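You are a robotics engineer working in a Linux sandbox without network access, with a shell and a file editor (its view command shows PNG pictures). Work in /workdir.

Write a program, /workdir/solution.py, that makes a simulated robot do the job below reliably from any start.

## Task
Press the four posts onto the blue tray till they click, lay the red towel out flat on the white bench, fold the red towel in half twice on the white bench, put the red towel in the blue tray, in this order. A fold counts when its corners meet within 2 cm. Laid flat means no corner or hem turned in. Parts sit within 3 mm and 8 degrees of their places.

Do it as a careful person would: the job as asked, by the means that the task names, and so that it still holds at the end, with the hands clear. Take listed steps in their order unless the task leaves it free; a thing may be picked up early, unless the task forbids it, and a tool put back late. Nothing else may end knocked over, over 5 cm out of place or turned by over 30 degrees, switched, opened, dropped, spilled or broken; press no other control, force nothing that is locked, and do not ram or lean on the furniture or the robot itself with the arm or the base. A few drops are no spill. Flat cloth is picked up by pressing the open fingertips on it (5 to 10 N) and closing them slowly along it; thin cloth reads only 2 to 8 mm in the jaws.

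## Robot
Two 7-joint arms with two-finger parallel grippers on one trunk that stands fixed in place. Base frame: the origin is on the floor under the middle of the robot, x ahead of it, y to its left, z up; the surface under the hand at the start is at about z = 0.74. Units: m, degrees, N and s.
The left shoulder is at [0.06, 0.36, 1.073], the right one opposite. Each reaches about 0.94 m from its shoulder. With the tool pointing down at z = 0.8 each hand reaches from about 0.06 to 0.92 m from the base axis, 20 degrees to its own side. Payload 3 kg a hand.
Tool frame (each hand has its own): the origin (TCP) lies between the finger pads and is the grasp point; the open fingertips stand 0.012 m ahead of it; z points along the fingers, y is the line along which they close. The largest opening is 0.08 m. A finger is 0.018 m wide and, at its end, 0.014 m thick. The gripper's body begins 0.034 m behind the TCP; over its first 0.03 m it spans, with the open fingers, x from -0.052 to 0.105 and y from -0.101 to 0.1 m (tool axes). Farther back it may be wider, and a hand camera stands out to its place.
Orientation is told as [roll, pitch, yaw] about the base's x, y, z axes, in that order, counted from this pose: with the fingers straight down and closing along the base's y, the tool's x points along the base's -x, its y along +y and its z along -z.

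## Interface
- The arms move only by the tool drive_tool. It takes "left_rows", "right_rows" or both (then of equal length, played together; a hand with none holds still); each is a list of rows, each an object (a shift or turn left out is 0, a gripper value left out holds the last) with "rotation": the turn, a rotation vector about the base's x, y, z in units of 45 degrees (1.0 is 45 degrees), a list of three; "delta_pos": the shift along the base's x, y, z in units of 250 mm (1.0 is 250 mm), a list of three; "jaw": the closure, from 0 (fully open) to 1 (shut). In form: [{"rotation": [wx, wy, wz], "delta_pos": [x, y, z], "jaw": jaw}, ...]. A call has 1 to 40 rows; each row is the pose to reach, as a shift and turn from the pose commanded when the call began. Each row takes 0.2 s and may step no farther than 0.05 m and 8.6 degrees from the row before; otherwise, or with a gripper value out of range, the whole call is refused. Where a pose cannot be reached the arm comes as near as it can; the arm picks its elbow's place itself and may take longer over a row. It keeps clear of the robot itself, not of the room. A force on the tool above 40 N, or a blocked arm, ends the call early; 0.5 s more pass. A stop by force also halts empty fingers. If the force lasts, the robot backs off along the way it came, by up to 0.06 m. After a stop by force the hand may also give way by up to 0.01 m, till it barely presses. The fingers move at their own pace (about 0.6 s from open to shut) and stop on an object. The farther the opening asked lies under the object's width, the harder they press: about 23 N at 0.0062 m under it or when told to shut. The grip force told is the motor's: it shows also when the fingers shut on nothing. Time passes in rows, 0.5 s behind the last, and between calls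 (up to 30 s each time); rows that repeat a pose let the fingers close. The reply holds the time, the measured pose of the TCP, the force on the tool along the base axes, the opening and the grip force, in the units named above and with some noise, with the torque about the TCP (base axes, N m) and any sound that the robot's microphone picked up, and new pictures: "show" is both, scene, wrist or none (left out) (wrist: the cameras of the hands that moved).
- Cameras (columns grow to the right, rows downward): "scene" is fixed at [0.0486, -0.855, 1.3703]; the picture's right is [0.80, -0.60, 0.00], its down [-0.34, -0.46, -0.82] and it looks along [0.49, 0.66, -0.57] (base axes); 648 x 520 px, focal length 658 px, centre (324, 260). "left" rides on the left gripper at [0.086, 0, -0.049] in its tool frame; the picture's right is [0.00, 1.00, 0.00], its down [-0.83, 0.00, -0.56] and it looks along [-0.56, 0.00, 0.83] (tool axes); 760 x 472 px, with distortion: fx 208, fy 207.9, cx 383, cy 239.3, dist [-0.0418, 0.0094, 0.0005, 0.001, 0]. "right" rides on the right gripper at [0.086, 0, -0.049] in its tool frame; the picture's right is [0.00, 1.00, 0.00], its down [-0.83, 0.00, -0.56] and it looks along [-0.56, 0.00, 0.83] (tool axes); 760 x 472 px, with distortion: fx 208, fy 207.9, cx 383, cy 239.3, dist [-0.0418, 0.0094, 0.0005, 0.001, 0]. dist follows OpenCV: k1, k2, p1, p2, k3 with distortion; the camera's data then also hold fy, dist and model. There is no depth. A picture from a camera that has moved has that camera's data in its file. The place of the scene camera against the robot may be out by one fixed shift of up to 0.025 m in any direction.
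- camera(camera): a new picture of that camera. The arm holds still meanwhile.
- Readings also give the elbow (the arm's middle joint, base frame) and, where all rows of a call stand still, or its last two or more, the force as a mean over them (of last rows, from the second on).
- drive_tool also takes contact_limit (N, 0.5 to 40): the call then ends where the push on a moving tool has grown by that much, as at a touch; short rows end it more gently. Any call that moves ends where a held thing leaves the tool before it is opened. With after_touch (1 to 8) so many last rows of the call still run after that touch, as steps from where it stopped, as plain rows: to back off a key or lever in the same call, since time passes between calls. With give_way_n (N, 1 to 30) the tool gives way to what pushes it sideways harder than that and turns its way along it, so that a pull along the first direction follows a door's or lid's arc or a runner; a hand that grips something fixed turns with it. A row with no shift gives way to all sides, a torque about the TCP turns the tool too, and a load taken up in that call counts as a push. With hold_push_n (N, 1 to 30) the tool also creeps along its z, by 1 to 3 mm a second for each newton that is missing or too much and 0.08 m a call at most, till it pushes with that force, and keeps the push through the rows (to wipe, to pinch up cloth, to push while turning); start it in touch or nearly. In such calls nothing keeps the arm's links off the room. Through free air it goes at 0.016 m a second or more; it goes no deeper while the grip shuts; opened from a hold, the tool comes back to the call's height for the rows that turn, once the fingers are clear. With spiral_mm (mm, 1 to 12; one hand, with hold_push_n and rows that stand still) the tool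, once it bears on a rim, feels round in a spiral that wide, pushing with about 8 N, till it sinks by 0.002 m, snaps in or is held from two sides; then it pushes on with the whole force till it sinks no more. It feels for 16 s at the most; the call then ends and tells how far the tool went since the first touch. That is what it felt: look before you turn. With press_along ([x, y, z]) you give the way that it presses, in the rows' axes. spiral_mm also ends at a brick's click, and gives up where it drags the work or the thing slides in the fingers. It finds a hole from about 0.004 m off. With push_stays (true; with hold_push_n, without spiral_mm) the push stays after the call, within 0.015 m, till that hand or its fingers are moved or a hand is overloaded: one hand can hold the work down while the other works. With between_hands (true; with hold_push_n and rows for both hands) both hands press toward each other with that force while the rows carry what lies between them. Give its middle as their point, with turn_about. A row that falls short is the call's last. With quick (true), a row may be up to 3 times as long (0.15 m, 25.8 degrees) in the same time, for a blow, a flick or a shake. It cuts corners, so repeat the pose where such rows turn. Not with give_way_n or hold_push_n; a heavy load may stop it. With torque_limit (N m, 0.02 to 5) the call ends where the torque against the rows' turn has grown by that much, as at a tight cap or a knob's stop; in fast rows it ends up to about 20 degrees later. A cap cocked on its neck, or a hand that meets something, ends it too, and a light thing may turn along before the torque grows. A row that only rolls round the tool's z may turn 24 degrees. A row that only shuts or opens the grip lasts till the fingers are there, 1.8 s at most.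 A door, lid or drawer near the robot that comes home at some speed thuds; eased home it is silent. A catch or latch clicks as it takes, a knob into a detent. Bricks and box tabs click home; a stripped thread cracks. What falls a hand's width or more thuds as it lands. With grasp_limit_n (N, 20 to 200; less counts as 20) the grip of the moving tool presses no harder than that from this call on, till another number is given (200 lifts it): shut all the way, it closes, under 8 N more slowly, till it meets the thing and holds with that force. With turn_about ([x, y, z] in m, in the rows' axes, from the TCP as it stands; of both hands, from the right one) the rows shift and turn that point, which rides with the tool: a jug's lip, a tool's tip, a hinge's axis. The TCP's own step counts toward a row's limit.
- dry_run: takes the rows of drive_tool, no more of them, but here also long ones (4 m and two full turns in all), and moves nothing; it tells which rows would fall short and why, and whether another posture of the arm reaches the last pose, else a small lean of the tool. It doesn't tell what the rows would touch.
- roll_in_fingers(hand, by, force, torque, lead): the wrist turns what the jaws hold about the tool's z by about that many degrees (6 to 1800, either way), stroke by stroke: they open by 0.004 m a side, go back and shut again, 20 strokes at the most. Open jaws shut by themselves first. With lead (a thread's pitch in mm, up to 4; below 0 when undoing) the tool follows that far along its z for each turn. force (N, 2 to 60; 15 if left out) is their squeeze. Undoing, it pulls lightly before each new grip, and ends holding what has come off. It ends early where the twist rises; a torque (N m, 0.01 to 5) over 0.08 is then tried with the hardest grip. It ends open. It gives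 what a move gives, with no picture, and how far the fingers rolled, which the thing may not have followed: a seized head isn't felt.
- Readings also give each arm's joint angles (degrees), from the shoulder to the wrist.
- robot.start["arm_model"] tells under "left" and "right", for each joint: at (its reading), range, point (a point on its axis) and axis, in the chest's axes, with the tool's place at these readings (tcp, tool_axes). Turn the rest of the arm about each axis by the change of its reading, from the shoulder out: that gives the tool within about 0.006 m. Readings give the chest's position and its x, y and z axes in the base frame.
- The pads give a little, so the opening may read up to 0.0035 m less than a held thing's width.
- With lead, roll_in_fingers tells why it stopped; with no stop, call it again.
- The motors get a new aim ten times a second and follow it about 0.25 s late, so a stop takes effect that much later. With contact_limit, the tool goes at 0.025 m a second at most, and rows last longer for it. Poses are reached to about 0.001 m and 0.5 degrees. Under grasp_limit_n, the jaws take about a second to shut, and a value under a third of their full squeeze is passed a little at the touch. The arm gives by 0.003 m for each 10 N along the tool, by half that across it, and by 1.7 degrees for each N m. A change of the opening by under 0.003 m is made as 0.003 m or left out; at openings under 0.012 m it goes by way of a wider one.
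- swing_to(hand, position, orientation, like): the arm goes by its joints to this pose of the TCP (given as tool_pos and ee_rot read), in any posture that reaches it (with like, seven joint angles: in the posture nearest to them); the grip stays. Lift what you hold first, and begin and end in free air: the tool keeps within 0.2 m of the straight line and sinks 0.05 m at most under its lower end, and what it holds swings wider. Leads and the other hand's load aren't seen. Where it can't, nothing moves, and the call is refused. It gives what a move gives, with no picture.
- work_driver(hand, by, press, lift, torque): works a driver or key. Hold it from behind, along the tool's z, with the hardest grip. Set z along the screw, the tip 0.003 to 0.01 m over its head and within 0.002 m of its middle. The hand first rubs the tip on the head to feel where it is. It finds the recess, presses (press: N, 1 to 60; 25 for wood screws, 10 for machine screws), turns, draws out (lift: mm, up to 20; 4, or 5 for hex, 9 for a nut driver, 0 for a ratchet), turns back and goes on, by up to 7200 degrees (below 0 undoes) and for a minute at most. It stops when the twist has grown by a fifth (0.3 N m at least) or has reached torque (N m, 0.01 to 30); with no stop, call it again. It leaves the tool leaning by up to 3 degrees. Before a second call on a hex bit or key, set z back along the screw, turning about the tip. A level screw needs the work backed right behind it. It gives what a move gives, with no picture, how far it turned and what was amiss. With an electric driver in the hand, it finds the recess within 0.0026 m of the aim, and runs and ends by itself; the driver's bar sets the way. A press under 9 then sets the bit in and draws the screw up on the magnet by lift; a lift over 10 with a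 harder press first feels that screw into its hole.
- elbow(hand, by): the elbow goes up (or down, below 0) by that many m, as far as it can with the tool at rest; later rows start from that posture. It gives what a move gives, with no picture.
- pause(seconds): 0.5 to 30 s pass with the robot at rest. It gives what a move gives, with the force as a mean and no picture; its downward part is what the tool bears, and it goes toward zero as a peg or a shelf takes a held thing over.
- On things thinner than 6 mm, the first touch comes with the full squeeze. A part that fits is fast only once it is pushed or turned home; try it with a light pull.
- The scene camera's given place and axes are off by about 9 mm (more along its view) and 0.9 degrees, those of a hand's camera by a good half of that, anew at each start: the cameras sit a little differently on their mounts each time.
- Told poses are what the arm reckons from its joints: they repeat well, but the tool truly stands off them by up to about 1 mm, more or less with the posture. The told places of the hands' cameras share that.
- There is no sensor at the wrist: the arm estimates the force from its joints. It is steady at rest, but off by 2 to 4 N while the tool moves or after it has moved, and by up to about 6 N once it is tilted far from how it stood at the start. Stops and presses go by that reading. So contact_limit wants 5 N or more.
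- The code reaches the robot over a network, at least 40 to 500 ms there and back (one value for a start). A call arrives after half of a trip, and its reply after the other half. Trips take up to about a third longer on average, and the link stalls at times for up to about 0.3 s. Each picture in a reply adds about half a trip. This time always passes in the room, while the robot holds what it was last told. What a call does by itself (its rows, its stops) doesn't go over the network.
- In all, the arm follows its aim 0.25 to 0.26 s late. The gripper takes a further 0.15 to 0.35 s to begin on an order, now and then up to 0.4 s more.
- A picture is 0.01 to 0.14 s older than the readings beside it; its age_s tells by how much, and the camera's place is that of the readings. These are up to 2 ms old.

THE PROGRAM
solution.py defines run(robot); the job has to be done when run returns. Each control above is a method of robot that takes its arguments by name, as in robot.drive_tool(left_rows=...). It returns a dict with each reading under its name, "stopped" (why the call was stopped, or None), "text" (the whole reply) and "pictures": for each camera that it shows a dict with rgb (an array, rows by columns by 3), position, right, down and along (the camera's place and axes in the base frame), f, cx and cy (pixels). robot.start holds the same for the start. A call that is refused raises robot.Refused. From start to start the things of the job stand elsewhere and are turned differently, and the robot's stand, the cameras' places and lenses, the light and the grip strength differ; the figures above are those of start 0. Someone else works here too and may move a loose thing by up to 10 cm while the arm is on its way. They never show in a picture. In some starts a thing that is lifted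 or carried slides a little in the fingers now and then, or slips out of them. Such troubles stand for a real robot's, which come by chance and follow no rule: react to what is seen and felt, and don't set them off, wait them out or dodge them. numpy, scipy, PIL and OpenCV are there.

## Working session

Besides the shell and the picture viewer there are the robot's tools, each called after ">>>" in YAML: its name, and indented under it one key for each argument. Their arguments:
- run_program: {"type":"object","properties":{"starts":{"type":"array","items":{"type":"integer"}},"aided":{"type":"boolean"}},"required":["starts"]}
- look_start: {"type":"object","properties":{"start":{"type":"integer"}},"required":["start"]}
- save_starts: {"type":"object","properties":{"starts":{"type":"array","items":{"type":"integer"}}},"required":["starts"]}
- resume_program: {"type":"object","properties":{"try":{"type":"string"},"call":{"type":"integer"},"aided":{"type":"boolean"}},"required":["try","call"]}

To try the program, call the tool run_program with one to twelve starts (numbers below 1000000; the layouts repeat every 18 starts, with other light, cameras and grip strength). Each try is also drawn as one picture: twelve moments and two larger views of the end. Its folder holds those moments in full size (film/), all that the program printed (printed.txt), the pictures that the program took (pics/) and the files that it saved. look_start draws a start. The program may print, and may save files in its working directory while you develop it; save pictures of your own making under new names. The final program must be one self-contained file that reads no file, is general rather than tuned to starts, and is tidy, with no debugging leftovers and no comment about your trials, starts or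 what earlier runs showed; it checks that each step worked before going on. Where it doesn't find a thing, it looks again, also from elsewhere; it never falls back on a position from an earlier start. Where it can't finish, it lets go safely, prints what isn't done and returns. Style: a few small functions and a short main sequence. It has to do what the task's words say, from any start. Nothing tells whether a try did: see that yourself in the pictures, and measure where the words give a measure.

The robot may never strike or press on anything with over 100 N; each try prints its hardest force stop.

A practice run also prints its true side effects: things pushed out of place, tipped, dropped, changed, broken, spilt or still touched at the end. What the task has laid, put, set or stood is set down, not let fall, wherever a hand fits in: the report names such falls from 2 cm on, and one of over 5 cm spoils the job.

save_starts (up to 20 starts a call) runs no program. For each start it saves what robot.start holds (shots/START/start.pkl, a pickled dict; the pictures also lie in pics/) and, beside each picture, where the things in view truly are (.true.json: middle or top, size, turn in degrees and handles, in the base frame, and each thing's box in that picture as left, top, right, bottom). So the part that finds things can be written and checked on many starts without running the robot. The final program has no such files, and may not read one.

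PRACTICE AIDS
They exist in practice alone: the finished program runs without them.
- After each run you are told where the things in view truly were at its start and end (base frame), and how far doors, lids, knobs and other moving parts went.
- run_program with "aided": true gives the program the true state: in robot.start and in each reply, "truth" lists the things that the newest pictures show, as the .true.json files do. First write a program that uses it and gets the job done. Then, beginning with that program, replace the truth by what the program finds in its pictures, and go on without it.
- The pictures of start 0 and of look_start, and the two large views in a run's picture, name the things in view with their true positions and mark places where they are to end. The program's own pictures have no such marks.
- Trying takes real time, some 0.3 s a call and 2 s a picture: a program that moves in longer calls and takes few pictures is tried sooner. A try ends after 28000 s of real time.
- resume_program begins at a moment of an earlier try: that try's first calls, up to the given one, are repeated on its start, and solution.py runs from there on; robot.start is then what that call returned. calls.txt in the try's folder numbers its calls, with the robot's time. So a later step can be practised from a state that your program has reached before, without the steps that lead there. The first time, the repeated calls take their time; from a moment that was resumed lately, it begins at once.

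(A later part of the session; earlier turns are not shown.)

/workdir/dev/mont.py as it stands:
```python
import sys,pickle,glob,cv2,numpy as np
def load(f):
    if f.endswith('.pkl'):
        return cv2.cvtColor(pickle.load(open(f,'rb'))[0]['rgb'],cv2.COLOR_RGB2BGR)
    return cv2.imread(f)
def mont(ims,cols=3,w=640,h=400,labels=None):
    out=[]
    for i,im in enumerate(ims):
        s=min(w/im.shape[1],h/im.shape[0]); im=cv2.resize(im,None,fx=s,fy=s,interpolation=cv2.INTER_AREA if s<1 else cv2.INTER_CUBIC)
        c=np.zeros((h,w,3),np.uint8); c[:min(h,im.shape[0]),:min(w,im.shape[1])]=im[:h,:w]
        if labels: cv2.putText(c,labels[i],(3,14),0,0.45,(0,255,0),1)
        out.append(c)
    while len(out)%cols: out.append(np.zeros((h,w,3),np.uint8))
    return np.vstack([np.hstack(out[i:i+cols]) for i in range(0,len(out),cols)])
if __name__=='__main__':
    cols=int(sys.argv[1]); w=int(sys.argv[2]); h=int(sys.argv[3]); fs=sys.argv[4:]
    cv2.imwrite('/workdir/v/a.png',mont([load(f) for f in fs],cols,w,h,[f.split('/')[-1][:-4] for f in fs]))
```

>>> run_program:
  starts: [0,2,4,5,7,10,14,16]
  aided: true

```text
start 0: the program ran to its end; ended at 34 s after 24 calls; force stops 0; side effects: none; picture: runs/004_start0/film.png
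truly, at the start (base frame, m): blue tray middle [0.511, -0.421, 0.755], turned -81.0 degrees; yellow post middle [0.457, -0.068, 0.75], turned -92.0 degrees; yellow post middle [0.501, -0.177, 0.75], turned 47.0 degrees; yellow post middle [0.424, -0.186, 0.75], turned 113.0 degrees; yellow post middle [0.339, -0.104, 0.75], turned 32.0 degrees; red towel middle [0.508, 0.036, 0.758], its own corners [[0.378, -0.022, 0.741], [0.45, 0.011, 0.741], [0.53, -0.005, 0.776], [0.538, 0.159, 0.741]], 22% lying open; white bench top [0.593, 0.02, 0.74], turned 90.0 degrees; towel tray top [0.511, -0.421, 0.745], turned -81.0 degrees; leaflet middle [0.819, -0.322, 0.873], turned -88.0 degrees
truly, at the end (base frame, m): blue tray middle [0.511, -0.421, 0.755], turned -81.0 degrees; yellow post middle [0.457, -0.068, 0.75], turned -92.0 degrees; yellow post middle [0.501, -0.177, 0.75], turned 47.0 degrees; yellow post middle [0.424, -0.186, 0.75], turned 113.0 degrees; yellow post middle [0.339, -0.104, 0.75], turned 32.0 degrees; red towel middle [0.508, 0.036, 0.758], its own corners [[0.378, -0.022, 0.741], [0.45, 0.011, 0.741], [0.53, -0.005, 0.776], [0.538, 0.159, 0.741]], 22% lying open; white bench top [0.593, 0.02, 0.74], turned 90.0 degrees; towel tray top [0.511, -0.421, 0.745], turned -81.0 degrees; leaflet middle [0.819, -0.322, 0.873], turned -88.0 degrees
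 real=16 [0.4455, -0.1077, 0.9196] [0.1, 10.0, 60.2] F [-0.8, -0.1, 0.8] w 0.08 [52.6, 19.7, -3.9, 116.8, 16.4, 41.5, 97.0]
None chest axes: [[1.0, 0.0, 0.0], [0.0, 1.0, 0.0], [0.0, 0.0, 1.0]]
plan left [ 0.46  -0.134  1.   ] 0 True [42. 33.  3. 82. 19. 88. 41.] 0.331
swung t=10.7 real=21 [0.4603, -0.1341, 1.0003] [0.1, 30.0, -0.1] F [-0.9, -1.5, 0.2] w 0.08 [41.5, 32.9, 4.1, 81.2, 18.5, 88.1, 41.0]
None chest axes: [[1.0, 0.0, 0.0001], [0.0, 1.0, 0.0], [-0.0001, 0.0, 1.0]]
plan left [0.42  0.266 1.05 ] 0 True [ 10. -21.   3. 141.   4.  74.  11.] 0.394
swung t=13.6 real=26 [0.4198, 0.2664, 1.0502] [0.0, 15.1, 0.2] F [-1.8, -0.9, 0.3] w 0.08 [10.2, -20.5, 2.6, 141.2, 4.4, 74.1, 10.9]
None chest axes: [[1.0, 0.0002, 0.0], [-0.0002, 1.0, 0.0], [0.0, 0.0, 1.0]]
plan right [ 0.445 -0.16   0.92 ] 0 True [ 22.  -4.   3. 148.  17.  37.  72.] 0.266
swung t=16.3 real=31 [0.4456, -0.16, 0.9203] [-0.1, 9.7, -60.0] F [-0.6, 0.2, 1.6] w 0.08 [17.7, -3.8, 7.7, 148.2, 16.8, 37.6, 71.9]
None chest axes: [[1.0, 0.0001, 0.0001], [-0.0001, 1.0, 0.0], [-0.0001, 0.0, 1.0]]
plan right [ 0.445 -0.108  0.92 ] 0 True [ 32.   3.   2. 138.  -6.  48. -21.] 0.266
swung t=19.8 real=37 [0.4451, -0.1074, 0.9202] [-0.1, 10.0, 60.2] F [-2.0, -0.5, 1.9] w 0.08 [22.1, 3.3, 12.4, 137.6, -6.9, 48.4, -20.7]
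None chest axes: [[1.0, 0.0, 0.0001], [0.0, 1.0, 0.0001], [-0.0001, -0.0001, 1.0]]
plan right [ 0.46  -0.134  1.   ] 0 True [ 29.   6.  -5. 120.  12.  82.  19.] 0.331
swung t=21.9 real=41 [0.4601, -0.1337, 0.9999] [-0.3, 29.8, -0.4] F [-0.5, 0.3, 0.4] w 0.08 [26.1, 5.8, -1.6, 120.0, 12.1, 81.9, 20.1]
None chest axes: [[1.0, 0.0, 0.0], [0.0, 1.0, -0.0001], [0.0, 0.0001, 1.0]]
plan right [ 0.378 -0.555  0.9  ] 9 True [-11.  24. -10. 120. -16.  96. -15.] 0.177
swung t=25.0 real=46 [0.3789, -0.5544, 0.9] [-0.1, 62.8, -0.1] F [-2.3, -0.1, 2.3] w 0.08 [-10.5, 23.7, -10.6, 120.3, -15.9, 96.3, -15.2]
None chest axes: [[1.0, 0.0, 0.0], [0.0, 1.0, 0.0], [0.0, 0.0, 1.0]]
 t=26.2 real=49 [0.4087, -0.5564, 0.8295] [0.0, 63.1, -0.2] F [-2.5, 1.1, 1.6] w 0.08 [-11.0, 36.1, -9.5, 112.3, -13.8, 92.4, -14.3]
plan right [ 0.343 -0.334  0.9  ] 9 True [  3.  14.   0. 134.   3.  94.   2.] 0.177
swung t=30.6 real=57 [0.3437, -0.334, 0.8997] [0.3, 62.8, 0.3] F [-1.7, 1.6, 2.9] w 0.08 [2.2, 14.5, 0.9, 134.3, 2.7, 93.9, 1.7]
None chest axes: [[1.0, 0.0, 0.0], [0.0, 1.0, 0.0], [0.0, 0.0, 1.0]]
 t=32.5 real=60 [0.3727, -0.3347, 0.8303] [-0.3, 63.2, -0.3] F [-1.1, 0.3, 2.9] w 0.08 [2.2, 27.7, 0.7, 127.1, 2.3, 88.4, 1.7]

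start 2: the program ran to its end; ended at 21 s after 19 calls; force stops 0; side effects: none; picture: runs/004_start2/film.png
truly, at the start (base frame, m): blue tray middle [0.485, 0.024, 0.755], turned 91.0 degrees; yellow post middle [0.635, 0.401, 0.75], turned -165.0 degrees; yellow post middle [0.315, 0.223, 0.75], turned 173.0 degrees; yellow post middle [0.574, 0.25, 0.75], turned 171.0 degrees; yellow post middle [0.493, 0.204, 0.75], turned -68.0 degrees; red towel middle [0.571, 0.514, 0.759], its own corners [[0.45, 0.432, 0.741], [0.533, 0.49, 0.743], [0.587, 0.521, 0.778], [0.54, 0.683, 0.743]], 25% lying open; white bench top [0.593, 0.47, 0.74], turned 90.0 degrees; towel tray top [0.485, 0.024, 0.745], turned 91.0 degrees; leaflet middle [0.804, 0.18, 0.873], turned -97.0 degrees
truly, at the end (base frame, m): blue tray middle [0.485, 0.024, 0.755], turned 91.0 degrees; yellow post middle [0.635, 0.401, 0.75], turned -165.0 degrees; yellow post middle [0.315, 0.223, 0.75], turned 173.0 degrees; yellow post middle [0.574, 0.25, 0.75], turned 171.0 degrees; yellow post middle [0.493, 0.204, 0.75], turned -68.0 degrees; red towel middle [0.571, 0.514, 0.759], its own corners [[0.45, 0.432, 0.741], [0.533, 0.49, 0.743], [0.587, 0.521, 0.778], [0.54, 0.683, 0.743]], 25% lying open; white bench top [0.593, 0.47, 0.74], turned 90.0 degrees; towel tray top [0.485, 0.024, 0.745], turned 91.0 degrees; red flush cap middle [0.395, -0.32, 0.748], turned -90.0 degrees; blue jet middle [0.465, -0.33, 0.749], turned -90.0 degrees; blue jet middle [0.525, -0.33, 0.749], turned -90.0 degrees; red flush cap middle [0.395, -0.385, 0.748], turned -90.0 degrees; blue jet middle [0.465, -0.385, 0.749], turned -90.0 degrees; blue jet middle [0.525, -0.385,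 0.749], turned -90.0 degrees; grey wash arm middle [0.47, -0.455, 0.756], turned 0.0 degrees
plan left [0.519 0.244 0.92 ] 0 True [ -4.   5.  20. 136. -12.  47. -35.] 0.266
REFUSED it found no way there; nothing moved
plan left [0.519 0.295 0.92 ] 0 True [ 10.   2.  -4. 141.  14.  43.  55.] 0.266
swung t=4.7 real=9 [0.5195, 0.2953, 0.9202] [-0.2, 10.0, 60.1] F [-0.6, 1.7, 0.4] w 0.08 [8.2, 1.7, -2.4, 140.7, 13.8, 42.5, 55.3]
None chest axes: [[1.0, -0.0001, -0.0001], [0.0001, 1.0, -0.0001], [0.0001, 0.0001, 1.0]]
plan left [0.534 0.27  1.   ] 0 True [  9.  11.  -0. 112.   4.  86.   7.] 0.331
swung t=6.9 real=13 [0.5345, 0.2693, 0.9999] [-0.1, 29.7, -0.2] F [-0.4, 2.1, -2.0] w 0.08 [7.7, 11.2, 1.3, 112.5, 4.3, 85.8, 7.5]
None chest axes: [[1.0, -0.0001, -0.0001], [0.0001, 1.0, 0.0], [0.0001, 0.0, 1.0]]
plan left [0.42 0.67 1.05] 0 True [-43.  -4.   5. 125.  -9.  71. -34.] 0.394
swung t=9.5 real=17 [0.4201, 0.67, 1.0501] [-0.1, 15.1, 0.2] F [-0.1, 0.4, -0.1] w 0.08 [-41.8, -4.2, 4.4, 124.8, -9.1, 71.7, -33.5]
None chest axes: [[1.0, 0.0002, 0.0], [-0.0002, 1.0, 0.0], [0.0, 0.0, 1.0]]
plan right [0.519 0.244 0.92 ] 0 True [ 54.  45.  -5.  74.  15.  58. 103.] 0.266
swung t=11.9 real=20 [0.5191, 0.244, 0.9195] [0.0, 9.9, -60.0] F [1.2, 0.9, 1.1] w 0.08 [52.9, 45.5, -2.8, 73.9, 13.3, 57.8, 104.2]
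None chest axes: [[1.0, 0.0, 0.0], [0.0, 1.0, 0.0], [0.0, 0.0, 1.0]]
plan right [0.519 0.295 0.92 ] 0 False [55. 68.  2. 42. -2. 95. -5.] 0.168
plan right [0.534 0.27  1.   ] 0 False [ 45.  76.   5.  42.  22. 124.  58.] 0.053
plan right [0.331 0.133 0.9  ] 8 True [ 44.  33.   1. 106.  54.  85.  37.] 0.177
swung t=14.6 real=25 [0.3307, 0.1331, 0.9003] [0.2, 62.9, -19.8] F [2.4, 0.2, -1.1] w 0.08 [42.0, 33.2, 3.1, 105.8, 52.7, 83.6, 37.2]
None chest axes: [[1.0, 0.0, 0.0001], [0.0, 1.0, 0.0001], [-0.0001, -0.0001, 1.0]]
 t=15.6 real=27 [0.36, 0.1234, 0.83] [0.2, 62.9, -19.7] F [1.9, -0.1, -1.1] w 0.08 [40.1, 43.4, 2.7, 99.4, 51.0, 82.6, 33.2]
plan right [ 0.335 -0.091  0.9  ] 9 True [ 31.  22.  -1. 122.  27.  95.  17.] 0.177
swung t=18.4 real=32 [0.335, -0.0908, 0.9001] [0.9, 63.0, 0.6] F [3.1, 1.6, -1.7] w 0.08 [30.1, 22.3, -0.2, 122.3, 26.9, 94.4, 16.5]
None chest axes: [[1.0, -0.0001, 0.0001], [0.0001, 1.0, 0.0], [-0.0001, 0.0, 1.0]]
 t=19.4 real=34 [0.3647, -0.0905, 0.8293] [-0.8, 63.1, -0.5] F [-0.2, 1.8, -0.9] w 0.08 [29.2, 34.6, -0.4, 114.5, 25.3, 90.9, 14.4]

start 4: the program ran to its end; ended at 39 s after 24 calls; force stops 0; side effects: none; picture: runs/004_start4/film.png
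truly, at the start (base frame, m): blue tray middle [0.602, -0.193, 0.755], turned 177.0 degrees; yellow post middle [0.418, -0.226, 0.75], turned -15.0 degrees; yellow post middle [0.594, 0.144, 0.75], turned 41.0 degrees; yellow post middle [0.37, -0.047, 0.75], turned -108.0 degrees; yellow post middle [0.403, -0.162, 0.75], turned -67.0 degrees; red towel middle [0.597, 0.276, 0.759], its own corners [[0.472, 0.2, 0.741], [0.563, 0.257, 0.741], [0.611, 0.254, 0.785], [0.595, 0.44, 0.741]], 24% lying open; white bench top [0.643, 0.22, 0.74], turned 90.0 degrees; towel tray top [0.602, -0.193, 0.745], turned 177.0 degrees; leaflet middle [0.873, -0.108, 0.873], turned -91.0 degrees
truly, at the end (base frame, m): blue tray middle [0.602, -0.193, 0.755], turned 177.0 degrees; yellow post middle [0.418, -0.226, 0.75], turned -15.0 degrees; yellow post middle [0.594, 0.144, 0.75], turned 41.0 degrees; yellow post middle [0.37, -0.047, 0.75], turned -108.0 degrees; yellow post middle [0.403, -0.162, 0.75], turned -67.0 degrees; red towel middle [0.597, 0.276, 0.759], its own corners [[0.472, 0.2, 0.741], [0.563, 0.257, 0.741], [0.611, 0.254, 0.785], [0.595, 0.44, 0.741]], 24% lying open; white bench top [0.643, 0.22, 0.74], turned 90.0 degrees; towel tray top [0.602, -0.193, 0.745], turned 177.0 degrees; leaflet middle [0.873, -0.108, 0.873], turned -91.0 degrees
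=19 [0.4614, -0.0468, 0.9196] [0.1, 10.2, 60.1] F [-0.1, -0.1, 1.5] w 0.0799 [49.6, 15.1, -6.0, 123.6, 17.9, 40.4, 90.3]
None chest axes: [[1.0, 0.0, 0.0], [0.0, 1.0, 0.0], [0.0, 0.0, 1.0]]
plan left [ 0.476 -0.073  1.   ] 0 True [39. 27.  1. 90. 18. 87. 35.] 0.331
swung t=13.0 real=24 [0.4765, -0.0717, 1.0003] [-0.1, 30.2, -0.3] F [0.0, 1.1, -0.7] w 0.0799 [39.3, 27.0, 0.6, 90.1, 18.6, 87.1, 34.7]
None chest axes: [[1.0, 0.0, -0.0002], [0.0, 1.0, -0.0002], [0.0002, 0.0002, 1.0]]
plan left [0.42  0.327 1.05 ] 0 True [  7. -22.  -2. 143.   1.  74.   5.] 0.394
swung t=16.3 real=30 [0.4196, 0.3279, 1.0503] [0.0, 14.9, 0.0] F [0.1, 1.2, 0.5] w 0.0799 [6.4, -22.3, -1.8, 142.8, 0.6, 74.4, 4.6]
None chest axes: [[1.0, 0.0001, -0.0001], [-0.0001, 1.0, 0.0], [0.0001, 0.0, 1.0]]
plan right [ 0.461 -0.099  0.92 ] 0 True [ 26.   2.   5. 141.  16.  38.  78.] 0.266
swung t=19.1 real=33 [0.4614, -0.0984, 0.92] [-0.2, 10.1, -59.8] F [-1.3, -1.6, -0.4] w 0.0799 [19.9, 2.6, 11.1, 140.6, 15.7, 38.0, 78.3]
None chest axes: [[1.0, 0.0, 0.0], [0.0, 1.0, 0.0], [0.0, 0.0, 1.0]]
plan right [ 0.461 -0.047  0.92 ] 0 True [ 36.  10.   3. 128.  -5.  51. -17.] 0.266
swung t=23.0 real=39 [0.4614, -0.0469, 0.92] [0.3, 10.1, 60.1] F [-0.5, -3.1, 0.2] w 0.0799 [33.2, 10.5, 5.7, 127.6, -5.7, 51.7, -17.2]
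None chest axes: [[1.0, 0.0, 0.0], [0.0, 1.0, 0.0], [0.0, 0.0, 1.0]]
plan right [ 0.476 -0.073  1.   ] 0 True [ 30.  13.  -0. 111.  14.  83.  24.] 0.331
swung t=25.6 real=44 [0.4764, -0.073, 1.0003] [-0.2, 30.0, -0.3] F [1.5, -1.3, 0.5] w 0.0799 [28.6, 12.7, 0.5, 110.8, 14.1, 83.5, 24.5]
None chest axes: [[1.0, 0.0, 0.0001], [0.0, 1.0, 0.0001], [-0.0001, -0.0001, 1.0]]
plan right [ 0.482 -0.339  0.9  ] 9 True [ -1.  33.   3. 103.   1. 107.   2.] 0.177
swung t=28.9 real=50 [0.4824, -0.3379, 0.8999] [0.3, 62.8, 0.3] F [-0.4, -1.0, 0.9] w 0.0799 [-0.1, 33.0, 2.4, 103.2, 1.1, 106.5, 2.2]
None chest axes: [[1.0, 0.0, 0.0], [0.0, 1.0, 0.0], [0.0, 0.0, 1.0]]
 t=31.0 real=52 [0.5123, -0.3397, 0.8308] [-0.1, 63.3, 0.0] F [-0.2, 0.2, 0.2] w 0.0799 [0.0, 45.3, 2.1, 93.4, 0.6, 104.5, 2.1]
plan right [ 0.498 -0.035  0.9  ] 9 True [ 22.  49.   6.  77.  23. 112.  25.] 0.177
swung t=35.3 real=61 [0.4988, -0.0355, 0.9002] [0.0, 62.9, -0.1] F [1.1, -0.3, -0.3] w 0.0799 [21.7, 48.8, 6.4, 76.7, 22.2, 111.8, 25.6]
None chest axes: [[1.0, 0.0, 0.0], [0.0, 1.0, 0.0], [0.0, 0.0, 1.0]]
 t=36.6 real=63 [0.5284, -0.0362, 0.8306] [0.1, 63.0, 0.1] F [-0.8, -0.8, 1.3] w 0.0799 [21.4, 62.3, 6.2, 62.8, 20.5, 112.7, 24.8]

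start 5: the program ran to its end; ended at 34 s after 24 calls; force stops 0; side effects: none; picture: runs/004_start5/film.png
truly, at the start (base frame, m): blue tray middle [0.454, -0.268, 0.755], turned 75.0 degrees; yellow post middle [0.294, -0.047, 0.75], turned -87.0 degrees; yellow post middle [0.441, 0.065, 0.75], turned 165.0 degrees; yellow post middle [0.35, -0.025, 0.75], turned 113.0 degrees; yellow post middle [0.556, -0.015, 0.75], turned -32.0 degrees; red towel middle [0.464, 0.183, 0.762], its own corners [[0.369, 0.116, 0.741], [0.396, 0.18, 0.741], [0.481, 0.158, 0.79], [0.476, 0.283, 0.741]], 20% lying open; white bench top [0.593, 0.17, 0.74], turned 90.0 degrees; towel tray top [0.454, -0.268, 0.745], turned 75.0 degrees; leaflet middle [0.812, -0.201, 0.873], turned -89.0 degrees
truly, at the end (base frame, m): blue tray middle [0.454, -0.268, 0.755], turned 75.0 degrees; yellow post middle [0.294, -0.047, 0.75], turned -87.0 degrees; yellow post middle [0.441, 0.065, 0.75], turned 165.0 degrees; yellow post middle [0.35, -0.025, 0.75], turned 113.0 degrees; yellow post middle [0.556, -0.015, 0.75], turned -32.0 degrees; red towel middle [0.464, 0.183, 0.762], its own corners [[0.369, 0.116, 0.741], [0.396, 0.18, 0.741], [0.481, 0.158, 0.79], [0.476, 0.283, 0.741]], 20% lying open; white bench top [0.593, 0.17, 0.74], turned 90.0 degrees; towel tray top [0.454, -0.268, 0.745], turned 75.0 degrees; red flush cap middle [0.395, -0.62, 0.748], turned -90.0 degrees; blue jet middle [0.465, -0.63, 0.749], turned -90.0 degrees; red flush cap middle [0.395, -0.685, 0.748], turned -90.0 degrees; blue jet middle [0.525, -0.63, 0.749], turned -90.0 degrees; blue jet middle [0.465, -0.685, 0.749], turned -90.0 degrees; blue jet middle [0.525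, -0.685, 0.749], turned -90.0 degrees
.8 real=15 [0.4258, 0.0207, 0.92] [0.1, 10.1, 60.0] F [-0.4, 1.0, -2.2] w 0.0799 [40.6, 4.8, 0.5, 138.0, 16.7, 36.5, 87.7]
None chest axes: [[1.0, 0.0, 0.0], [0.0, 1.0, 0.0], [0.0, 0.0, 1.0]]
plan left [ 0.44  -0.006  1.   ] 0 True [ 37.  15.   1. 108.  18.  82.  31.] 0.331
swung t=11.7 real=20 [0.4404, -0.0054, 1.0002] [0.0, 30.2, -0.3] F [-0.5, 0.5, -1.1] w 0.0799 [33.3, 15.0, 4.4, 108.1, 16.9, 82.0, 31.4]
None chest axes: [[1.0, 0.0, 0.0], [0.0, 1.0, 0.0], [0.0, 0.0, 1.0]]
plan left [0.42  0.394 1.05 ] 0 True [  2. -22.  -7. 143.  -4.  75.  -2.] 0.394
swung t=15.0 real=25 [0.4202, 0.3933, 1.0496] [0.0, 14.9, 0.0] F [-0.5, 1.1, 0.7] w 0.0799 [2.1, -22.2, -6.3, 142.7, -3.4, 74.4, -2.2]
None chest axes: [[1.0, 0.0, 0.0], [0.0, 1.0, 0.0], [0.0, 0.0, 1.0]]
plan right [ 0.425 -0.031  0.92 ] 0 True [ 43.   4.  -2. 139.  17.  36.  86.] 0.266
swung t=17.9 real=28 [0.4254, -0.0312, 0.9196] [0.0, 10.0, -60.0] F [0.1, -1.4, -0.4] w 0.0799 [34.7, 3.9, 5.5, 139.4, 16.3, 36.0, 87.1]
None chest axes: [[1.0, 0.0001, 0.0], [-0.0001, 1.0, 0.0], [0.0, 0.0, 1.0]]
plan right [0.425 0.02  0.92 ] 0 True [ 40.  13.   7. 124.  -5.  53. -10.] 0.266
swung t=21.7 real=34 [0.4254, 0.0205, 0.9204] [-0.2, 9.9, 60.2] F [0.7, -0.2, -2.2] w 0.0799 [37.8, 13.2, 9.2, 123.6, -5.7, 53.0, -9.5]
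None chest axes: [[1.0, 0.0, 0.0], [0.0, 1.0, -0.0001], [0.0, 0.0001, 1.0]]
plan right [ 0.44  -0.006  1.   ] 0 True [ 36.  14.   0. 110.  17.  82.  30.] 0.331
swung t=24.2 real=39 [0.4405, -0.0052, 0.9996] [0.2, 30.0, 0.0] F [1.4, 0.4, -1.1] w 0.0799 [32.7, 13.7, 4.1, 110.0, 16.9, 81.3, 30.7]
None chest axes: [[1.0, 0.0, -0.0001], [0.0, 1.0, 0.0], [0.0001, 0.0, 1.0]]
plan right [ 0.336 -0.12   0.9  ] 9 True [ 25.  21.   2. 125.  24.  94.  15.] 0.177
swung t=26.4 real=44 [0.3359, -0.1211, 0.9001] [0.1, 63.1, -0.1] F [1.5, 0.2, -2.2] w 0.0799 [24.6, 20.7, 2.5, 124.9, 23.6, 94.0, 15.6]
None chest axes: [[1.0, -0.0001, 0.0], [0.0001, 1.0, 0.0], [0.0, 0.0, 1.0]]
 t=27.6 real=45 [0.3661, -0.1192, 0.8295] [0.0, 63.2, -0.1] F [2.0, -0.8, -2.4] w 0.0799 [23.9, 33.2, 2.2, 117.2, 22.3, 89.9, 13.4]
plan right [ 0.278 -0.337  0.9  ] 9 True [  2.   6.   2. 147.   3.  90.   2.] 0.177
swung t=31.3 real=52 [0.2778, -0.3368, 0.8998] [0.3, 63.0, 0.0] F [1.1, 1.5, -1.8] w 0.0799 [3.6, 6.3, -0.4, 147.0, 3.1, 89.7, 1.4]
None chest axes: [[1.0, -0.0002, 0.0], [0.0002, 1.0, 0.0], [0.0, 0.0, 1.0]]
 t=32.5 real=53 [0.3077, -0.3371, 0.8302] [-0.4, 63.2, 0.0] F [-0.3, -0.1, -2.0] w 0.0799 [1.4, 21.1, 1.8, 139.9, 2.1, 82.2, 1.7]

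start 7: the program ran to its end; ended at 35 s after 22 calls; force stops 0; side effects: none; picture: runs/004_start7/film.png
truly, at the start (base frame, m): blue tray middle [0.714, -0.243, 0.755], turned -88.0 degrees; yellow post middle [0.682, -0.047, 0.75], turned -106.0 degrees; yellow post middle [0.745, 0.084, 0.75], turned -158.0 degrees; yellow post middle [0.592, -0.014, 0.75], turned 162.0 degrees; yellow post middle [0.584, -0.075, 0.75], turned -32.0 degrees; red towel middle [0.757, 0.221, 0.762], its own corners [[0.61, 0.165, 0.741], [0.713, 0.2, 0.741], [0.78, 0.204, 0.788], [0.797, 0.387, 0.741]], 25% lying open; white bench top [0.793, 0.17, 0.74], turned 90.0 degrees; towel tray top [0.714, -0.243, 0.745], turned -88.0 degrees
truly, at the end (base frame, m): blue tray middle [0.714, -0.243, 0.755], turned -88.0 degrees; yellow post middle [0.682, -0.047, 0.75], turned -106.0 degrees; yellow post middle [0.745, 0.084, 0.75], turned -158.0 degrees; yellow post middle [0.592, -0.014, 0.75], turned 162.0 degrees; yellow post middle [0.584, -0.075, 0.75], turned -32.0 degrees; red towel middle [0.757, 0.221, 0.762], its own corners [[0.61, 0.165, 0.741], [0.713, 0.2, 0.741], [0.78, 0.204, 0.788], [0.797, 0.387, 0.741]], 25% lying open; white bench top [0.793, 0.17, 0.74], turned 90.0 degrees; towel tray top [0.714, -0.243, 0.745], turned -88.0 degrees; leaflet middle [1.027, -0.186, 0.873], turned -87.0 degrees
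1.9, 77.7, -5.8, 70.0, -21.5]
None chest axes: [[1.0, -0.0002, 0.0], [0.0002, 1.0, 0.0], [0.0, 0.0, 1.0]]
plan left [0.635 0.013 0.92 ] 0 True [29. 31. -0. 98. 13. 52. 81.] 0.266
swung t=9.7 real=19 [0.6349, 0.0132, 0.9197] [0.0, 10.2, 60.1] F [-0.8, 0.0, 0.4] w 0.08 [29.3, 31.0, -0.4, 97.7, 13.2, 52.3, 81.0]
None chest axes: [[1.0, 0.0, 0.0], [0.0, 1.0, 0.0], [0.0, 0.0, 1.0]]
plan left [ 0.65  -0.013  1.   ] 0 False [ 28.  60.  -1.  42.  15. 113.  30.] 0.27
plan left [0.42  0.387 1.05 ] 0 True [  3. -22.  -6. 143.  -3.  75.  -1.] 0.394
swung t=13.2 real=25 [0.4193, 0.3873, 1.0497] [0.1, 14.9, -0.2] F [0.9, -0.3, 0.9] w 0.08 [3.3, -22.6, -6.6, 143.0, -3.4, 74.4, -1.4]
None chest axes: [[1.0, 0.0002, -0.0001], [-0.0002, 1.0, -0.0001], [0.0001, 0.0001, 1.0]]
plan right [ 0.635 -0.039  0.92 ] 0 True [ 27.  29.   1. 101.  12.  51.  79.] 0.266
swung t=15.9 real=29 [0.6342, -0.0385, 0.9199] [-0.1, 9.9, -60.1] F [-0.1, 0.8, 1.5] w 0.08 [25.9, 28.9, 1.5, 101.0, 11.7, 51.3, 79.8]
None chest axes: [[1.0, 0.0001, 0.0001], [-0.0001, 1.0, 0.0], [-0.0001, 0.0, 1.0]]
plan right [0.635 0.013 0.92 ] 0 True [ 34.  38.   0.  83.  -5.  67. -24.] 0.266
swung t=20.0 real=35 [0.6352, 0.0129, 0.9201] [-0.1, 10.2, 60.1] F [0.2, 0.8, -0.8] w 0.08 [33.3, 38.5, 1.1, 83.1, -5.7, 67.7, -23.4]
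None chest axes: [[1.0, 0.0, 0.0], [0.0, 1.0, 0.0002], [0.0, -0.0002, 1.0]]
plan right [ 0.65  -0.013  1.   ] 0 True [ 26.  54.  -1.  44.  14. 109.  27.] 0.331
swung t=22.7 real=41 [0.6499, -0.0131, 1.0003] [-0.1, 29.7, -0.3] F [1.1, 0.1, 1.0] w 0.08 [27.0, 53.8, -2.1, 44.5, 14.8, 108.4, 27.0]
None chest axes: [[1.0, 0.0, 0.0001], [0.0, 1.0, 0.0], [-0.0001, 0.0, 1.0]]
plan right [ 0.566 -0.36   0.9  ] 9 True [ -2.  48.   3.  78.  -1. 118.   1.] 0.177
swung t=26.1 real=45 [0.5669, -0.3594, 0.9002] [0.1, 62.8, 0.3] F [4.0, -0.4, -1.9] w 0.08 [-1.4, 47.5, 2.0, 77.4, -0.9, 117.9, 0.7]
None chest axes: [[1.0, 0.0, 0.0], [0.0, 1.0, 0.0], [0.0, 0.0, 1.0]]
 t=28.1 real=49 [0.5954, -0.3609, 0.8302] [0.1, 63.3, -0.3] F [4.1, 0.7, -0.2] w 0.08 [-1.2, 61.6, 1.7, 62.8, -0.8, 118.9, 0.9]
plan right [ 0.558 -0.136  0.9  ] 9 True [ 17.  53.   1.  68.  17. 120.  17.] 0.177
swung t=31.7 real=56 [0.5577, -0.1356, 0.9001] [-0.6, 63.1, -0.3] F [5.1, 0.2, -0.9] w 0.08 [17.1, 53.3, 0.2, 67.6, 17.3, 119.9, 17.1]
None chest axes: [[1.0, 0.0002, 0.0], [-0.0002, 1.0, -0.0001], [0.0, 0.0001, 1.0]]
 t=33.0 real=58 [0.5881, -0.1379, 0.8296] [0.4, 63.0, -0.1] F [3.6, 0.7, -1.3] w 0.08 [15.7, 69.0, 0.8, 49.5, 16.9, 122.2, 17.4]

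start 10: the program ran to its end; ended at 36 s after 22 calls; force stops 0; side effects: none; picture: runs/004_start10/film.png
truly, at the start (base frame, m): blue tray middle [0.635, -0.325, 0.755], turned -120.0 degrees; yellow post middle [0.82, 0.027, 0.75], turned 130.0 degrees; yellow post middle [0.695, -0.085, 0.75], turned 34.0 degrees; yellow post middle [0.535, -0.028, 0.75], turned 62.0 degrees; yellow post middle [0.686, -0.01, 0.75], turned -70.0 degrees; red towel middle [0.656, 0.204, 0.761], its own corners [[0.557, 0.113, 0.741], [0.626, 0.17, 0.742], [0.712, 0.145, 0.753], [0.641, 0.353, 0.741]], 20% lying open; white bench top [0.743, 0.12, 0.74], turned 90.0 degrees; towel tray top [0.635, -0.325, 0.745], turned -120.0 degrees
truly, at the end (base frame, m): blue tray middle [0.635, -0.325, 0.755], turned -120.0 degrees; yellow post middle [0.82, 0.027, 0.75], turned 130.0 degrees; yellow post middle [0.695, -0.085, 0.75], turned 34.0 degrees; yellow post middle [0.535, -0.028, 0.75], turned 62.0 degrees; yellow post middle [0.686, -0.01, 0.75], turned -70.0 degrees; red towel middle [0.656, 0.204, 0.761], its own corners [[0.557, 0.113, 0.741], [0.626, 0.17, 0.742], [0.712, 0.145, 0.753], [0.641, 0.353, 0.741]], 20% lying open; white bench top [0.743, 0.12, 0.74], turned 90.0 degrees; towel tray top [0.635, -0.325, 0.745], turned -120.0 degrees; leaflet middle [0.965, -0.243, 0.873], turned -89.0 degrees
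1.0, -20.5]
None chest axes: [[1.0, -0.0001, 0.0], [0.0001, 1.0, 0.0], [0.0, 0.0, 1.0]]
plan left [0.635 0.002 0.92 ] 0 True [30. 32. -1. 96. 13. 53. 82.] 0.266
swung t=10.4 real=19 [0.6352, 0.0018, 0.9204] [0.2, 9.8, 60.1] F [-0.1, 0.4, 1.9] w 0.08 [30.6, 31.9, -0.8, 96.0, 12.9, 53.0, 82.1]
None chest axes: [[1.0, 0.0001, -0.0001], [-0.0001, 1.0, 0.0], [0.0001, 0.0, 1.0]]
plan left [ 0.65  -0.024  1.   ] 0 False [ 28.  62.   2.  42.  13. 114.  32.] 0.244
plan left [0.42  0.376 1.05 ] 0 True [  3. -22.  -5. 143.  -2.  75.  -0.] 0.394
swung t=14.1 real=25 [0.4197, 0.3766, 1.0501] [-0.2, 14.9, -0.1] F [2.3, -0.5, 0.4] w 0.08 [4.9, -22.6, -6.8, 142.9, -2.8, 74.5, 0.0]
None chest axes: [[1.0, 0.0001, 0.0], [-0.0001, 1.0, -0.0001], [0.0, 0.0001, 1.0]]
plan right [ 0.635 -0.05   0.92 ] 0 True [ 25.  28.   1. 102.  12.  51.  78.] 0.266
swung t=16.9 real=30 [0.635, -0.0499, 0.9196] [-0.1, 10.2, -60.0] F [1.5, 0.5, -0.5] w 0.08 [24.7, 28.3, 1.7, 102.1, 12.0, 51.1, 78.5]
None chest axes: [[1.0, 0.0001, 0.0], [-0.0001, 1.0, 0.0], [0.0, 0.0, 1.0]]
plan right [0.635 0.002 0.92 ] 0 True [ 33.  37.   0.  85.  -5.  66. -24.] 0.266
swung t=21.0 real=36 [0.6342, 0.0021, 0.9202] [-0.1, 10.0, 60.0] F [0.0, 0.6, -0.8] w 0.08 [32.2, 37.0, 1.5, 85.7, -6.0, 66.4, -23.7]
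None chest axes: [[1.0, 0.0, 0.0001], [0.0, 1.0, 0.0], [-0.0001, 0.0, 1.0]]
plan right [ 0.65  -0.024  1.   ] 0 True [ 26.  52.  -1.  48.  13. 107.  26.] 0.331
swung t=23.9 real=42 [0.6504, -0.0238, 1.0003] [-0.2, 29.9, -0.3] F [1.3, 2.8, 0.0] w 0.08 [26.5, 52.1, -2.1, 47.5, 14.3, 107.6, 26.0]
None chest axes: [[1.0, 0.0, -0.0001], [0.0, 1.0, -0.0001], [0.0001, 0.0001, 1.0]]
plan right [ 0.447 -0.346  0.9  ] 9 True [ -1.  28.   2. 112.   1. 103.   2.] 0.177
swung t=27.6 real=48 [0.4475, -0.3461, 0.9002] [0.5, 63.0, 0.5] F [3.5, 2.3, -0.2] w 0.08 [-0.1, 28.0, 1.6, 111.8, 0.9, 103.1, 1.2]
None chest axes: [[1.0, -0.0001, -0.0001], [0.0001, 1.0, 0.0], [0.0001, 0.0, 1.0]]
 t=29.0 real=51 [0.4771, -0.3458, 0.8303] [-0.7, 63.1, -0.5] F [0.7, 0.9, 0.4] w 0.08 [0.2, 40.2, 1.3, 103.2, 0.5, 99.7, 1.6]
plan right [ 0.559 -0.152  0.9  ] 8 True [ 10.  46.   1.  82.  29. 109.  26.] 0.177
swung t=32.8 real=57 [0.5597, -0.1524, 0.8996] [-0.6, 62.9, -20.5] F [2.2, 0.9, -0.3] w 0.08 [10.4, 45.7, 0.8, 82.0, 28.5, 108.9, 26.0]
None chest axes: [[1.0, 0.0002, 0.0001], [-0.0002, 1.0, 0.0], [-0.0001, 0.0, 1.0]]
 t=34.1 real=59 [0.5876, -0.162, 0.8308] [0.3, 63.2, -19.7] F [0.9, 1.8, 1.3] w 0.08 [9.1, 58.3, 1.0, 70.0, 27.4, 109.0, 24.7]

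start 14: the program ran to its end; ended at 29 s after 22 calls; force stops 0; side effects: none; picture: runs/004_start14/film.png
truly, at the start (base frame, m): blue tray middle [0.639, -0.307, 0.755], turned -2.0 degrees; yellow post middle [0.732, -0.09, 0.75], turned 133.0 degrees; yellow post middle [0.466, -0.156, 0.75], turned -123.0 degrees; yellow post middle [0.731, 0.003, 0.75], turned 119.0 degrees; yellow post middle [0.612, 0.017, 0.75], turned 11.0 degrees; red towel middle [0.686, 0.2, 0.761], its own corners [[0.57, 0.097, 0.741], [0.658, 0.143, 0.741], [0.711, 0.193, 0.792], [0.666, 0.348, 0.741]], 23% lying open; white bench top [0.743, 0.12, 0.74], turned 90.0 degrees; towel tray top [0.639, -0.307, 0.745], turned -2.0 degrees; leaflet middle [0.899, -0.174, 0.873], turned -89.0 degrees
truly, at the end (base frame, m): blue tray middle [0.639, -0.307, 0.755], turned -2.0 degrees; yellow post middle [0.732, -0.09, 0.75], turned 133.0 degrees; yellow post middle [0.466, -0.156, 0.75], turned -123.0 degrees; yellow post middle [0.731, 0.003, 0.75], turned 119.0 degrees; yellow post middle [0.612, 0.017, 0.75], turned 11.0 degrees; red towel middle [0.686, 0.2, 0.761], its own corners [[0.57, 0.097, 0.741], [0.658, 0.143, 0.741], [0.711, 0.193, 0.792], [0.666, 0.348, 0.741]], 23% lying open; white bench top [0.743, 0.12, 0.74], turned 90.0 degrees; towel tray top [0.639, -0.307, 0.745], turned -2.0 degrees; red flush cap middle [0.545, -0.67, 0.748], turned -90.0 degrees; blue jet middle [0.615, -0.68, 0.749], turned -90.0 degrees; blue jet middle [0.675, -0.68, 0.749], turned -90.0 degrees; red flush cap middle [0.545, -0.735, 0.748], turned -90.0 degrees; blue jet middle [0.615, -0.735, 0.749], turned -90.0 degrees; blue jet middle [0.675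, -0.735, 0.749], turned -90.0 degrees; grey wash arm middle [0.62, -0.805, 0.756], turned 0.0 degrees; leaflet middle [0.899, -0.174, 0.873], turned -89.0 degrees
3, 74.7, -18.9]
None chest axes: [[1.0, -0.0002, 0.0], [0.0002, 1.0, 0.0001], [0.0, -0.0001, 1.0]]
plan left [ 0.635 -0.031  0.92 ] 0 True [33. 35. -1. 92. 13. 54. 84.] 0.266
swung t=8.7 real=17 [0.635, -0.0306, 0.9195] [0.0, 10.0, 60.3] F [-1.3, -1.2, 0.3] w 0.08 [33.9, 34.7, -2.1, 91.6, 13.9, 54.0, 84.2]
None chest axes: [[1.0, 0.0, -0.0001], [0.0, 1.0, 0.0001], [0.0001, -0.0001, 1.0]]
plan left [ 0.65  -0.056  1.   ] 0 False [ 30.  66.   1.  42.  16. 118.  35.] 0.181
plan left [0.42  0.344 1.05 ] 0 True [  6. -22.  -3. 143.  -0.  74.   3.] 0.394
swung t=11.6 real=23 [0.4199, 0.3433, 1.0503] [0.1, 15.0, 0.0] F [1.3, -0.9, -0.2] w 0.08 [5.6, -22.4, -3.0, 142.9, -0.5, 74.5, 3.2]
None chest axes: [[1.0, 0.0002, 0.0], [-0.0002, 1.0, 0.0], [0.0, 0.0, 1.0]]
plan right [ 0.635 -0.082  0.92 ] 0 True [ 22.  26.   2. 106.  12.  50.  76.] 0.266
swung t=14.1 real=27 [0.6352, -0.0828, 0.9201] [-0.3, 9.9, -60.2] F [-0.3, -0.5, -1.3] w 0.08 [21.8, 26.2, 2.0, 105.3, 11.6, 50.6, 76.3]
None chest axes: [[1.0, 0.0001, 0.0], [-0.0001, 1.0, 0.0], [0.0, 0.0, 1.0]]
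plan right [ 0.635 -0.031  0.92 ] 0 True [ 30.  34.   1.  91.  -6.  64. -26.] 0.266
swung t=17.5 real=33 [0.6351, -0.0307, 0.9197] [0.0, 10.1, 59.9] F [0.2, -0.6, -0.5] w 0.08 [29.6, 34.0, 1.6, 90.7, -6.4, 64.2, -25.6]
None chest axes: [[1.0, 0.0, -0.0001], [0.0, 1.0, 0.0], [0.0001, 0.0, 1.0]]
plan right [ 0.65  -0.056  1.   ] 0 True [ 24.  47.  -0.  57.  12. 104.  23.] 0.331
swung t=19.7 real=37 [0.6501, -0.0564, 0.9994] [0.0, 29.9, 0.0] F [0.9, 0.1, 0.1] w 0.08 [23.5, 46.6, -0.4, 57.2, 12.0, 103.8, 23.2]
None chest axes: [[1.0, 0.0, -0.0001], [0.0, 1.0, 0.0], [0.0001, 0.0, 1.0]]
plan right [ 0.532 -0.151  0.9  ] 10 True [ 22.  50.   1.  74.   2. 120.   3.] 0.177
swung t=21.3 real=41 [0.5325, -0.1512, 0.9003] [0.0, 62.9, 20.1] F [0.8, 0.8, 0.5] w 0.08 [21.8, 49.6, 1.3, 73.8, 2.1, 119.5, 3.1]
None chest axes: [[1.0, -0.0001, -0.0001], [0.0001, 1.0, 0.0001], [0.0001, -0.0001, 1.0]]
 t=22.3 real=42 [0.5605, -0.1406, 0.8298] [-0.2, 62.9, 19.8] F [1.3, 0.0, 1.4] w 0.08 [21.8, 64.5, 1.4, 57.4, 1.8, 121.0, 3.2]
plan right [ 0.522 -0.455  0.9  ] 9 True [ -6.  40.  -2.  90.  -7. 112.  -7.] 0.177
swung t=26.2 real=50 [0.5222, -0.4543, 0.9003] [0.5, 63.0, 0.8] F [-0.2, 0.6, -0.1] w 0.08 [-6.2, 40.5, -2.0, 90.3, -7.0, 111.8, -7.6]
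None chest axes: [[1.0, 0.0, 0.0], [0.0, 1.0, 0.0], [0.0, 0.0, 1.0]]
 t=27.4 real=51 [0.552, -0.4546, 0.8297] [-0.5, 63.1, -0.5] F [0.5, -1.4, 0.7] w 0.08 [-6.1, 53.0, -2.0, 79.1, -6.2, 110.5, -6.7]

start 16: the program ran to its end; ended at 32 s after 22 calls; force stops 0; side effects: none; picture: runs/004_start16/film.png
truly, at the start (base frame, m): blue tray middle [0.584, -0.361, 0.755], turned -158.0 degrees; yellow post middle [0.446, 0.048, 0.75], turned -21.0 degrees; yellow post middle [0.573, 0.014, 0.75], turned 138.0 degrees; yellow post middle [0.748, 0.079, 0.75], turned -58.0 degrees; yellow post middle [0.709, -0.011, 0.75], turned -11.0 degrees; red towel middle [0.678, 0.247, 0.762], its own corners [[0.573, 0.178, 0.741], [0.622, 0.208, 0.742], [0.689, 0.227, 0.804], [0.685, 0.401, 0.741]], 23% lying open; white bench top [0.693, 0.17, 0.74], turned 90.0 degrees; towel tray top [0.584, -0.361, 0.745], turned -158.0 degrees; leaflet middle [0.925, -0.126, 0.873], turned -92.0 degrees
truly, at the end (base frame, m): blue tray middle [0.584, -0.361, 0.755], turned -158.0 degrees; yellow post middle [0.446, 0.048, 0.75], turned -21.0 degrees; yellow post middle [0.573, 0.014, 0.75], turned 138.0 degrees; yellow post middle [0.748, 0.079, 0.75], turned -58.0 degrees; yellow post middle [0.709, -0.011, 0.75], turned -11.0 degrees; red towel middle [0.678, 0.247, 0.762], its own corners [[0.573, 0.178, 0.741], [0.622, 0.208, 0.742], [0.689, 0.227, 0.804], [0.685, 0.401, 0.741]], 23% lying open; white bench top [0.693, 0.17, 0.74], turned 90.0 degrees; towel tray top [0.584, -0.361, 0.745], turned -158.0 degrees; red flush cap middle [0.495, -0.62, 0.748], turned -90.0 degrees; blue jet middle [0.565, -0.63, 0.749], turned -90.0 degrees
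 w 0.08 [32.0, 36.1, 1.0, 87.3, -5.6, 65.6, -24.5]
None chest axes: [[1.0, -0.0003, 0.0], [0.0003, 1.0, 0.0], [0.0, 0.0, 1.0]]
plan left [0.634 0.058 0.92 ] 0 True [ 25.  27.   1. 103.  12.  51.  78.] 0.266
swung t=8.4 real=17 [0.634, 0.0586, 0.9202] [0.1, 10.1, 60.3] F [0.0, 1.7, 0.8] w 0.08 [24.8, 27.5, 0.9, 103.3, 12.5, 50.8, 77.9]
None chest axes: [[1.0, 0.0, 0.0], [0.0, 1.0, 0.0], [0.0, 0.0, 1.0]]
plan left [0.649 0.032 1.   ] 0 True [ 25.  50.  -1.  51.  13. 106.  25.] 0.331
swung t=10.9 real=22 [0.6493, 0.033, 1.0004] [-0.1, 30.1, -0.4] F [-0.4, 1.1, 0.9] w 0.08 [24.7, 50.1, 0.4, 51.0, 12.3, 106.2, 25.2]
None chest axes: [[1.0, 0.0, 0.0], [0.0, 1.0, -0.0001], [0.0, 0.0001, 1.0]]
plan left [0.42  0.432 1.05 ] 0 True [ -0. -22.  -9. 142.  -6.  74.  -6.] 0.394
swung t=14.4 real=29 [0.4199, 0.4327, 1.05] [0.0, 15.1, 0.2] F [0.4, 1.5, 0.9] w 0.08 [0.4, -21.5, -9.9, 141.8, -5.9, 74.5, -5.8]
None chest axes: [[1.0, 0.0001, 0.0001], [-0.0001, 1.0, 0.0], [-0.0001, 0.0, 1.0]]
plan right [0.634 0.007 0.92 ] 0 True [31. 32. -1. 95. 13. 53. 83.] 0.266
swung t=16.8 real=31 [0.6341, 0.0068, 0.9201] [-0.1, 10.1, -60.0] F [0.0, 0.4, 0.9] w 0.08 [30.5, 32.4, 0.0, 95.3, 12.7, 52.9, 82.8]
None chest axes: [[1.0, 0.0002, 0.0001], [-0.0002, 1.0, 0.0], [-0.0001, 0.0, 1.0]]
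plan right [0.634 0.058 0.92 ] 0 True [ 36.  44.   2.  74.  -5.  72. -21.] 0.266
swung t=20.2 real=38 [0.6342, 0.0591, 0.9196] [-0.1, 9.8, 60.0] F [2.1, -2.2, -0.8] w 0.08 [35.1, 43.8, 2.9, 74.1, -6.2, 71.3, -20.2]
None chest axes: [[1.0, 0.0, 0.0], [0.0, 1.0, 0.0], [0.0, 0.0, 1.0]]
plan right [0.649 0.032 1.   ] 0 False [ 28.  63.   4.  42.  13. 114.  33.] 0.231
plan right [ 0.537 -0.544  0.9  ] 11 True [ -2.  34.  -4. 103. -38.  94. -30.] 0.177
swung t=23.1 real=42 [0.5379, -0.5434, 0.9006] [0.0, 63.0, 39.8] F [1.2, -1.8, 0.2] w 0.08 [-1.6, 34.3, -4.5, 103.0, -37.8, 94.2, -30.4]
None chest axes: [[1.0, 0.0, 0.0], [0.0, 1.0, 0.0], [0.0, 0.0, 1.0]]
 t=24.8 real=45 [0.5586, -0.5258, 0.8294] [0.1, 63.0, 40.0] F [2.8, -2.4, 2.3] w 0.08 [-0.8, 45.0, -3.8, 96.0, -36.2, 92.0, -27.4]
plan right [ 0.423 -0.262  0.9  ] 11 True [ 15.  25.   9. 117. -17. 100.  -8.] 0.177
swung t=28.1 real=51 [0.4233, -0.2617, 0.8992] [-0.3, 63.0, 40.0] F [3.0, -1.6, 3.1] w 0.08 [15.3, 25.2, 8.7, 117.4, -17.1, 100.0, -7.4]
None chest axes: [[1.0, 0.0001, 0.0001], [-0.0001, 1.0, 0.0], [-0.0001, 0.0, 1.0]]
 t=29.9 real=53 [0.4462, -0.2425, 0.831] [0.2, 63.0, 40.1] F [1.0, -2.3, 3.2] w 0.08 [16.5, 37.1, 8.2, 109.4, -17.3, 96.7, -5.4]
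```

```bash
cd /workdir; python3 dev/mont.py 3 640 400 runs/004_start4/p00[1-9]*.pkl runs/004_start7/p00[129]*.pkl
```

```text
(no output)
```

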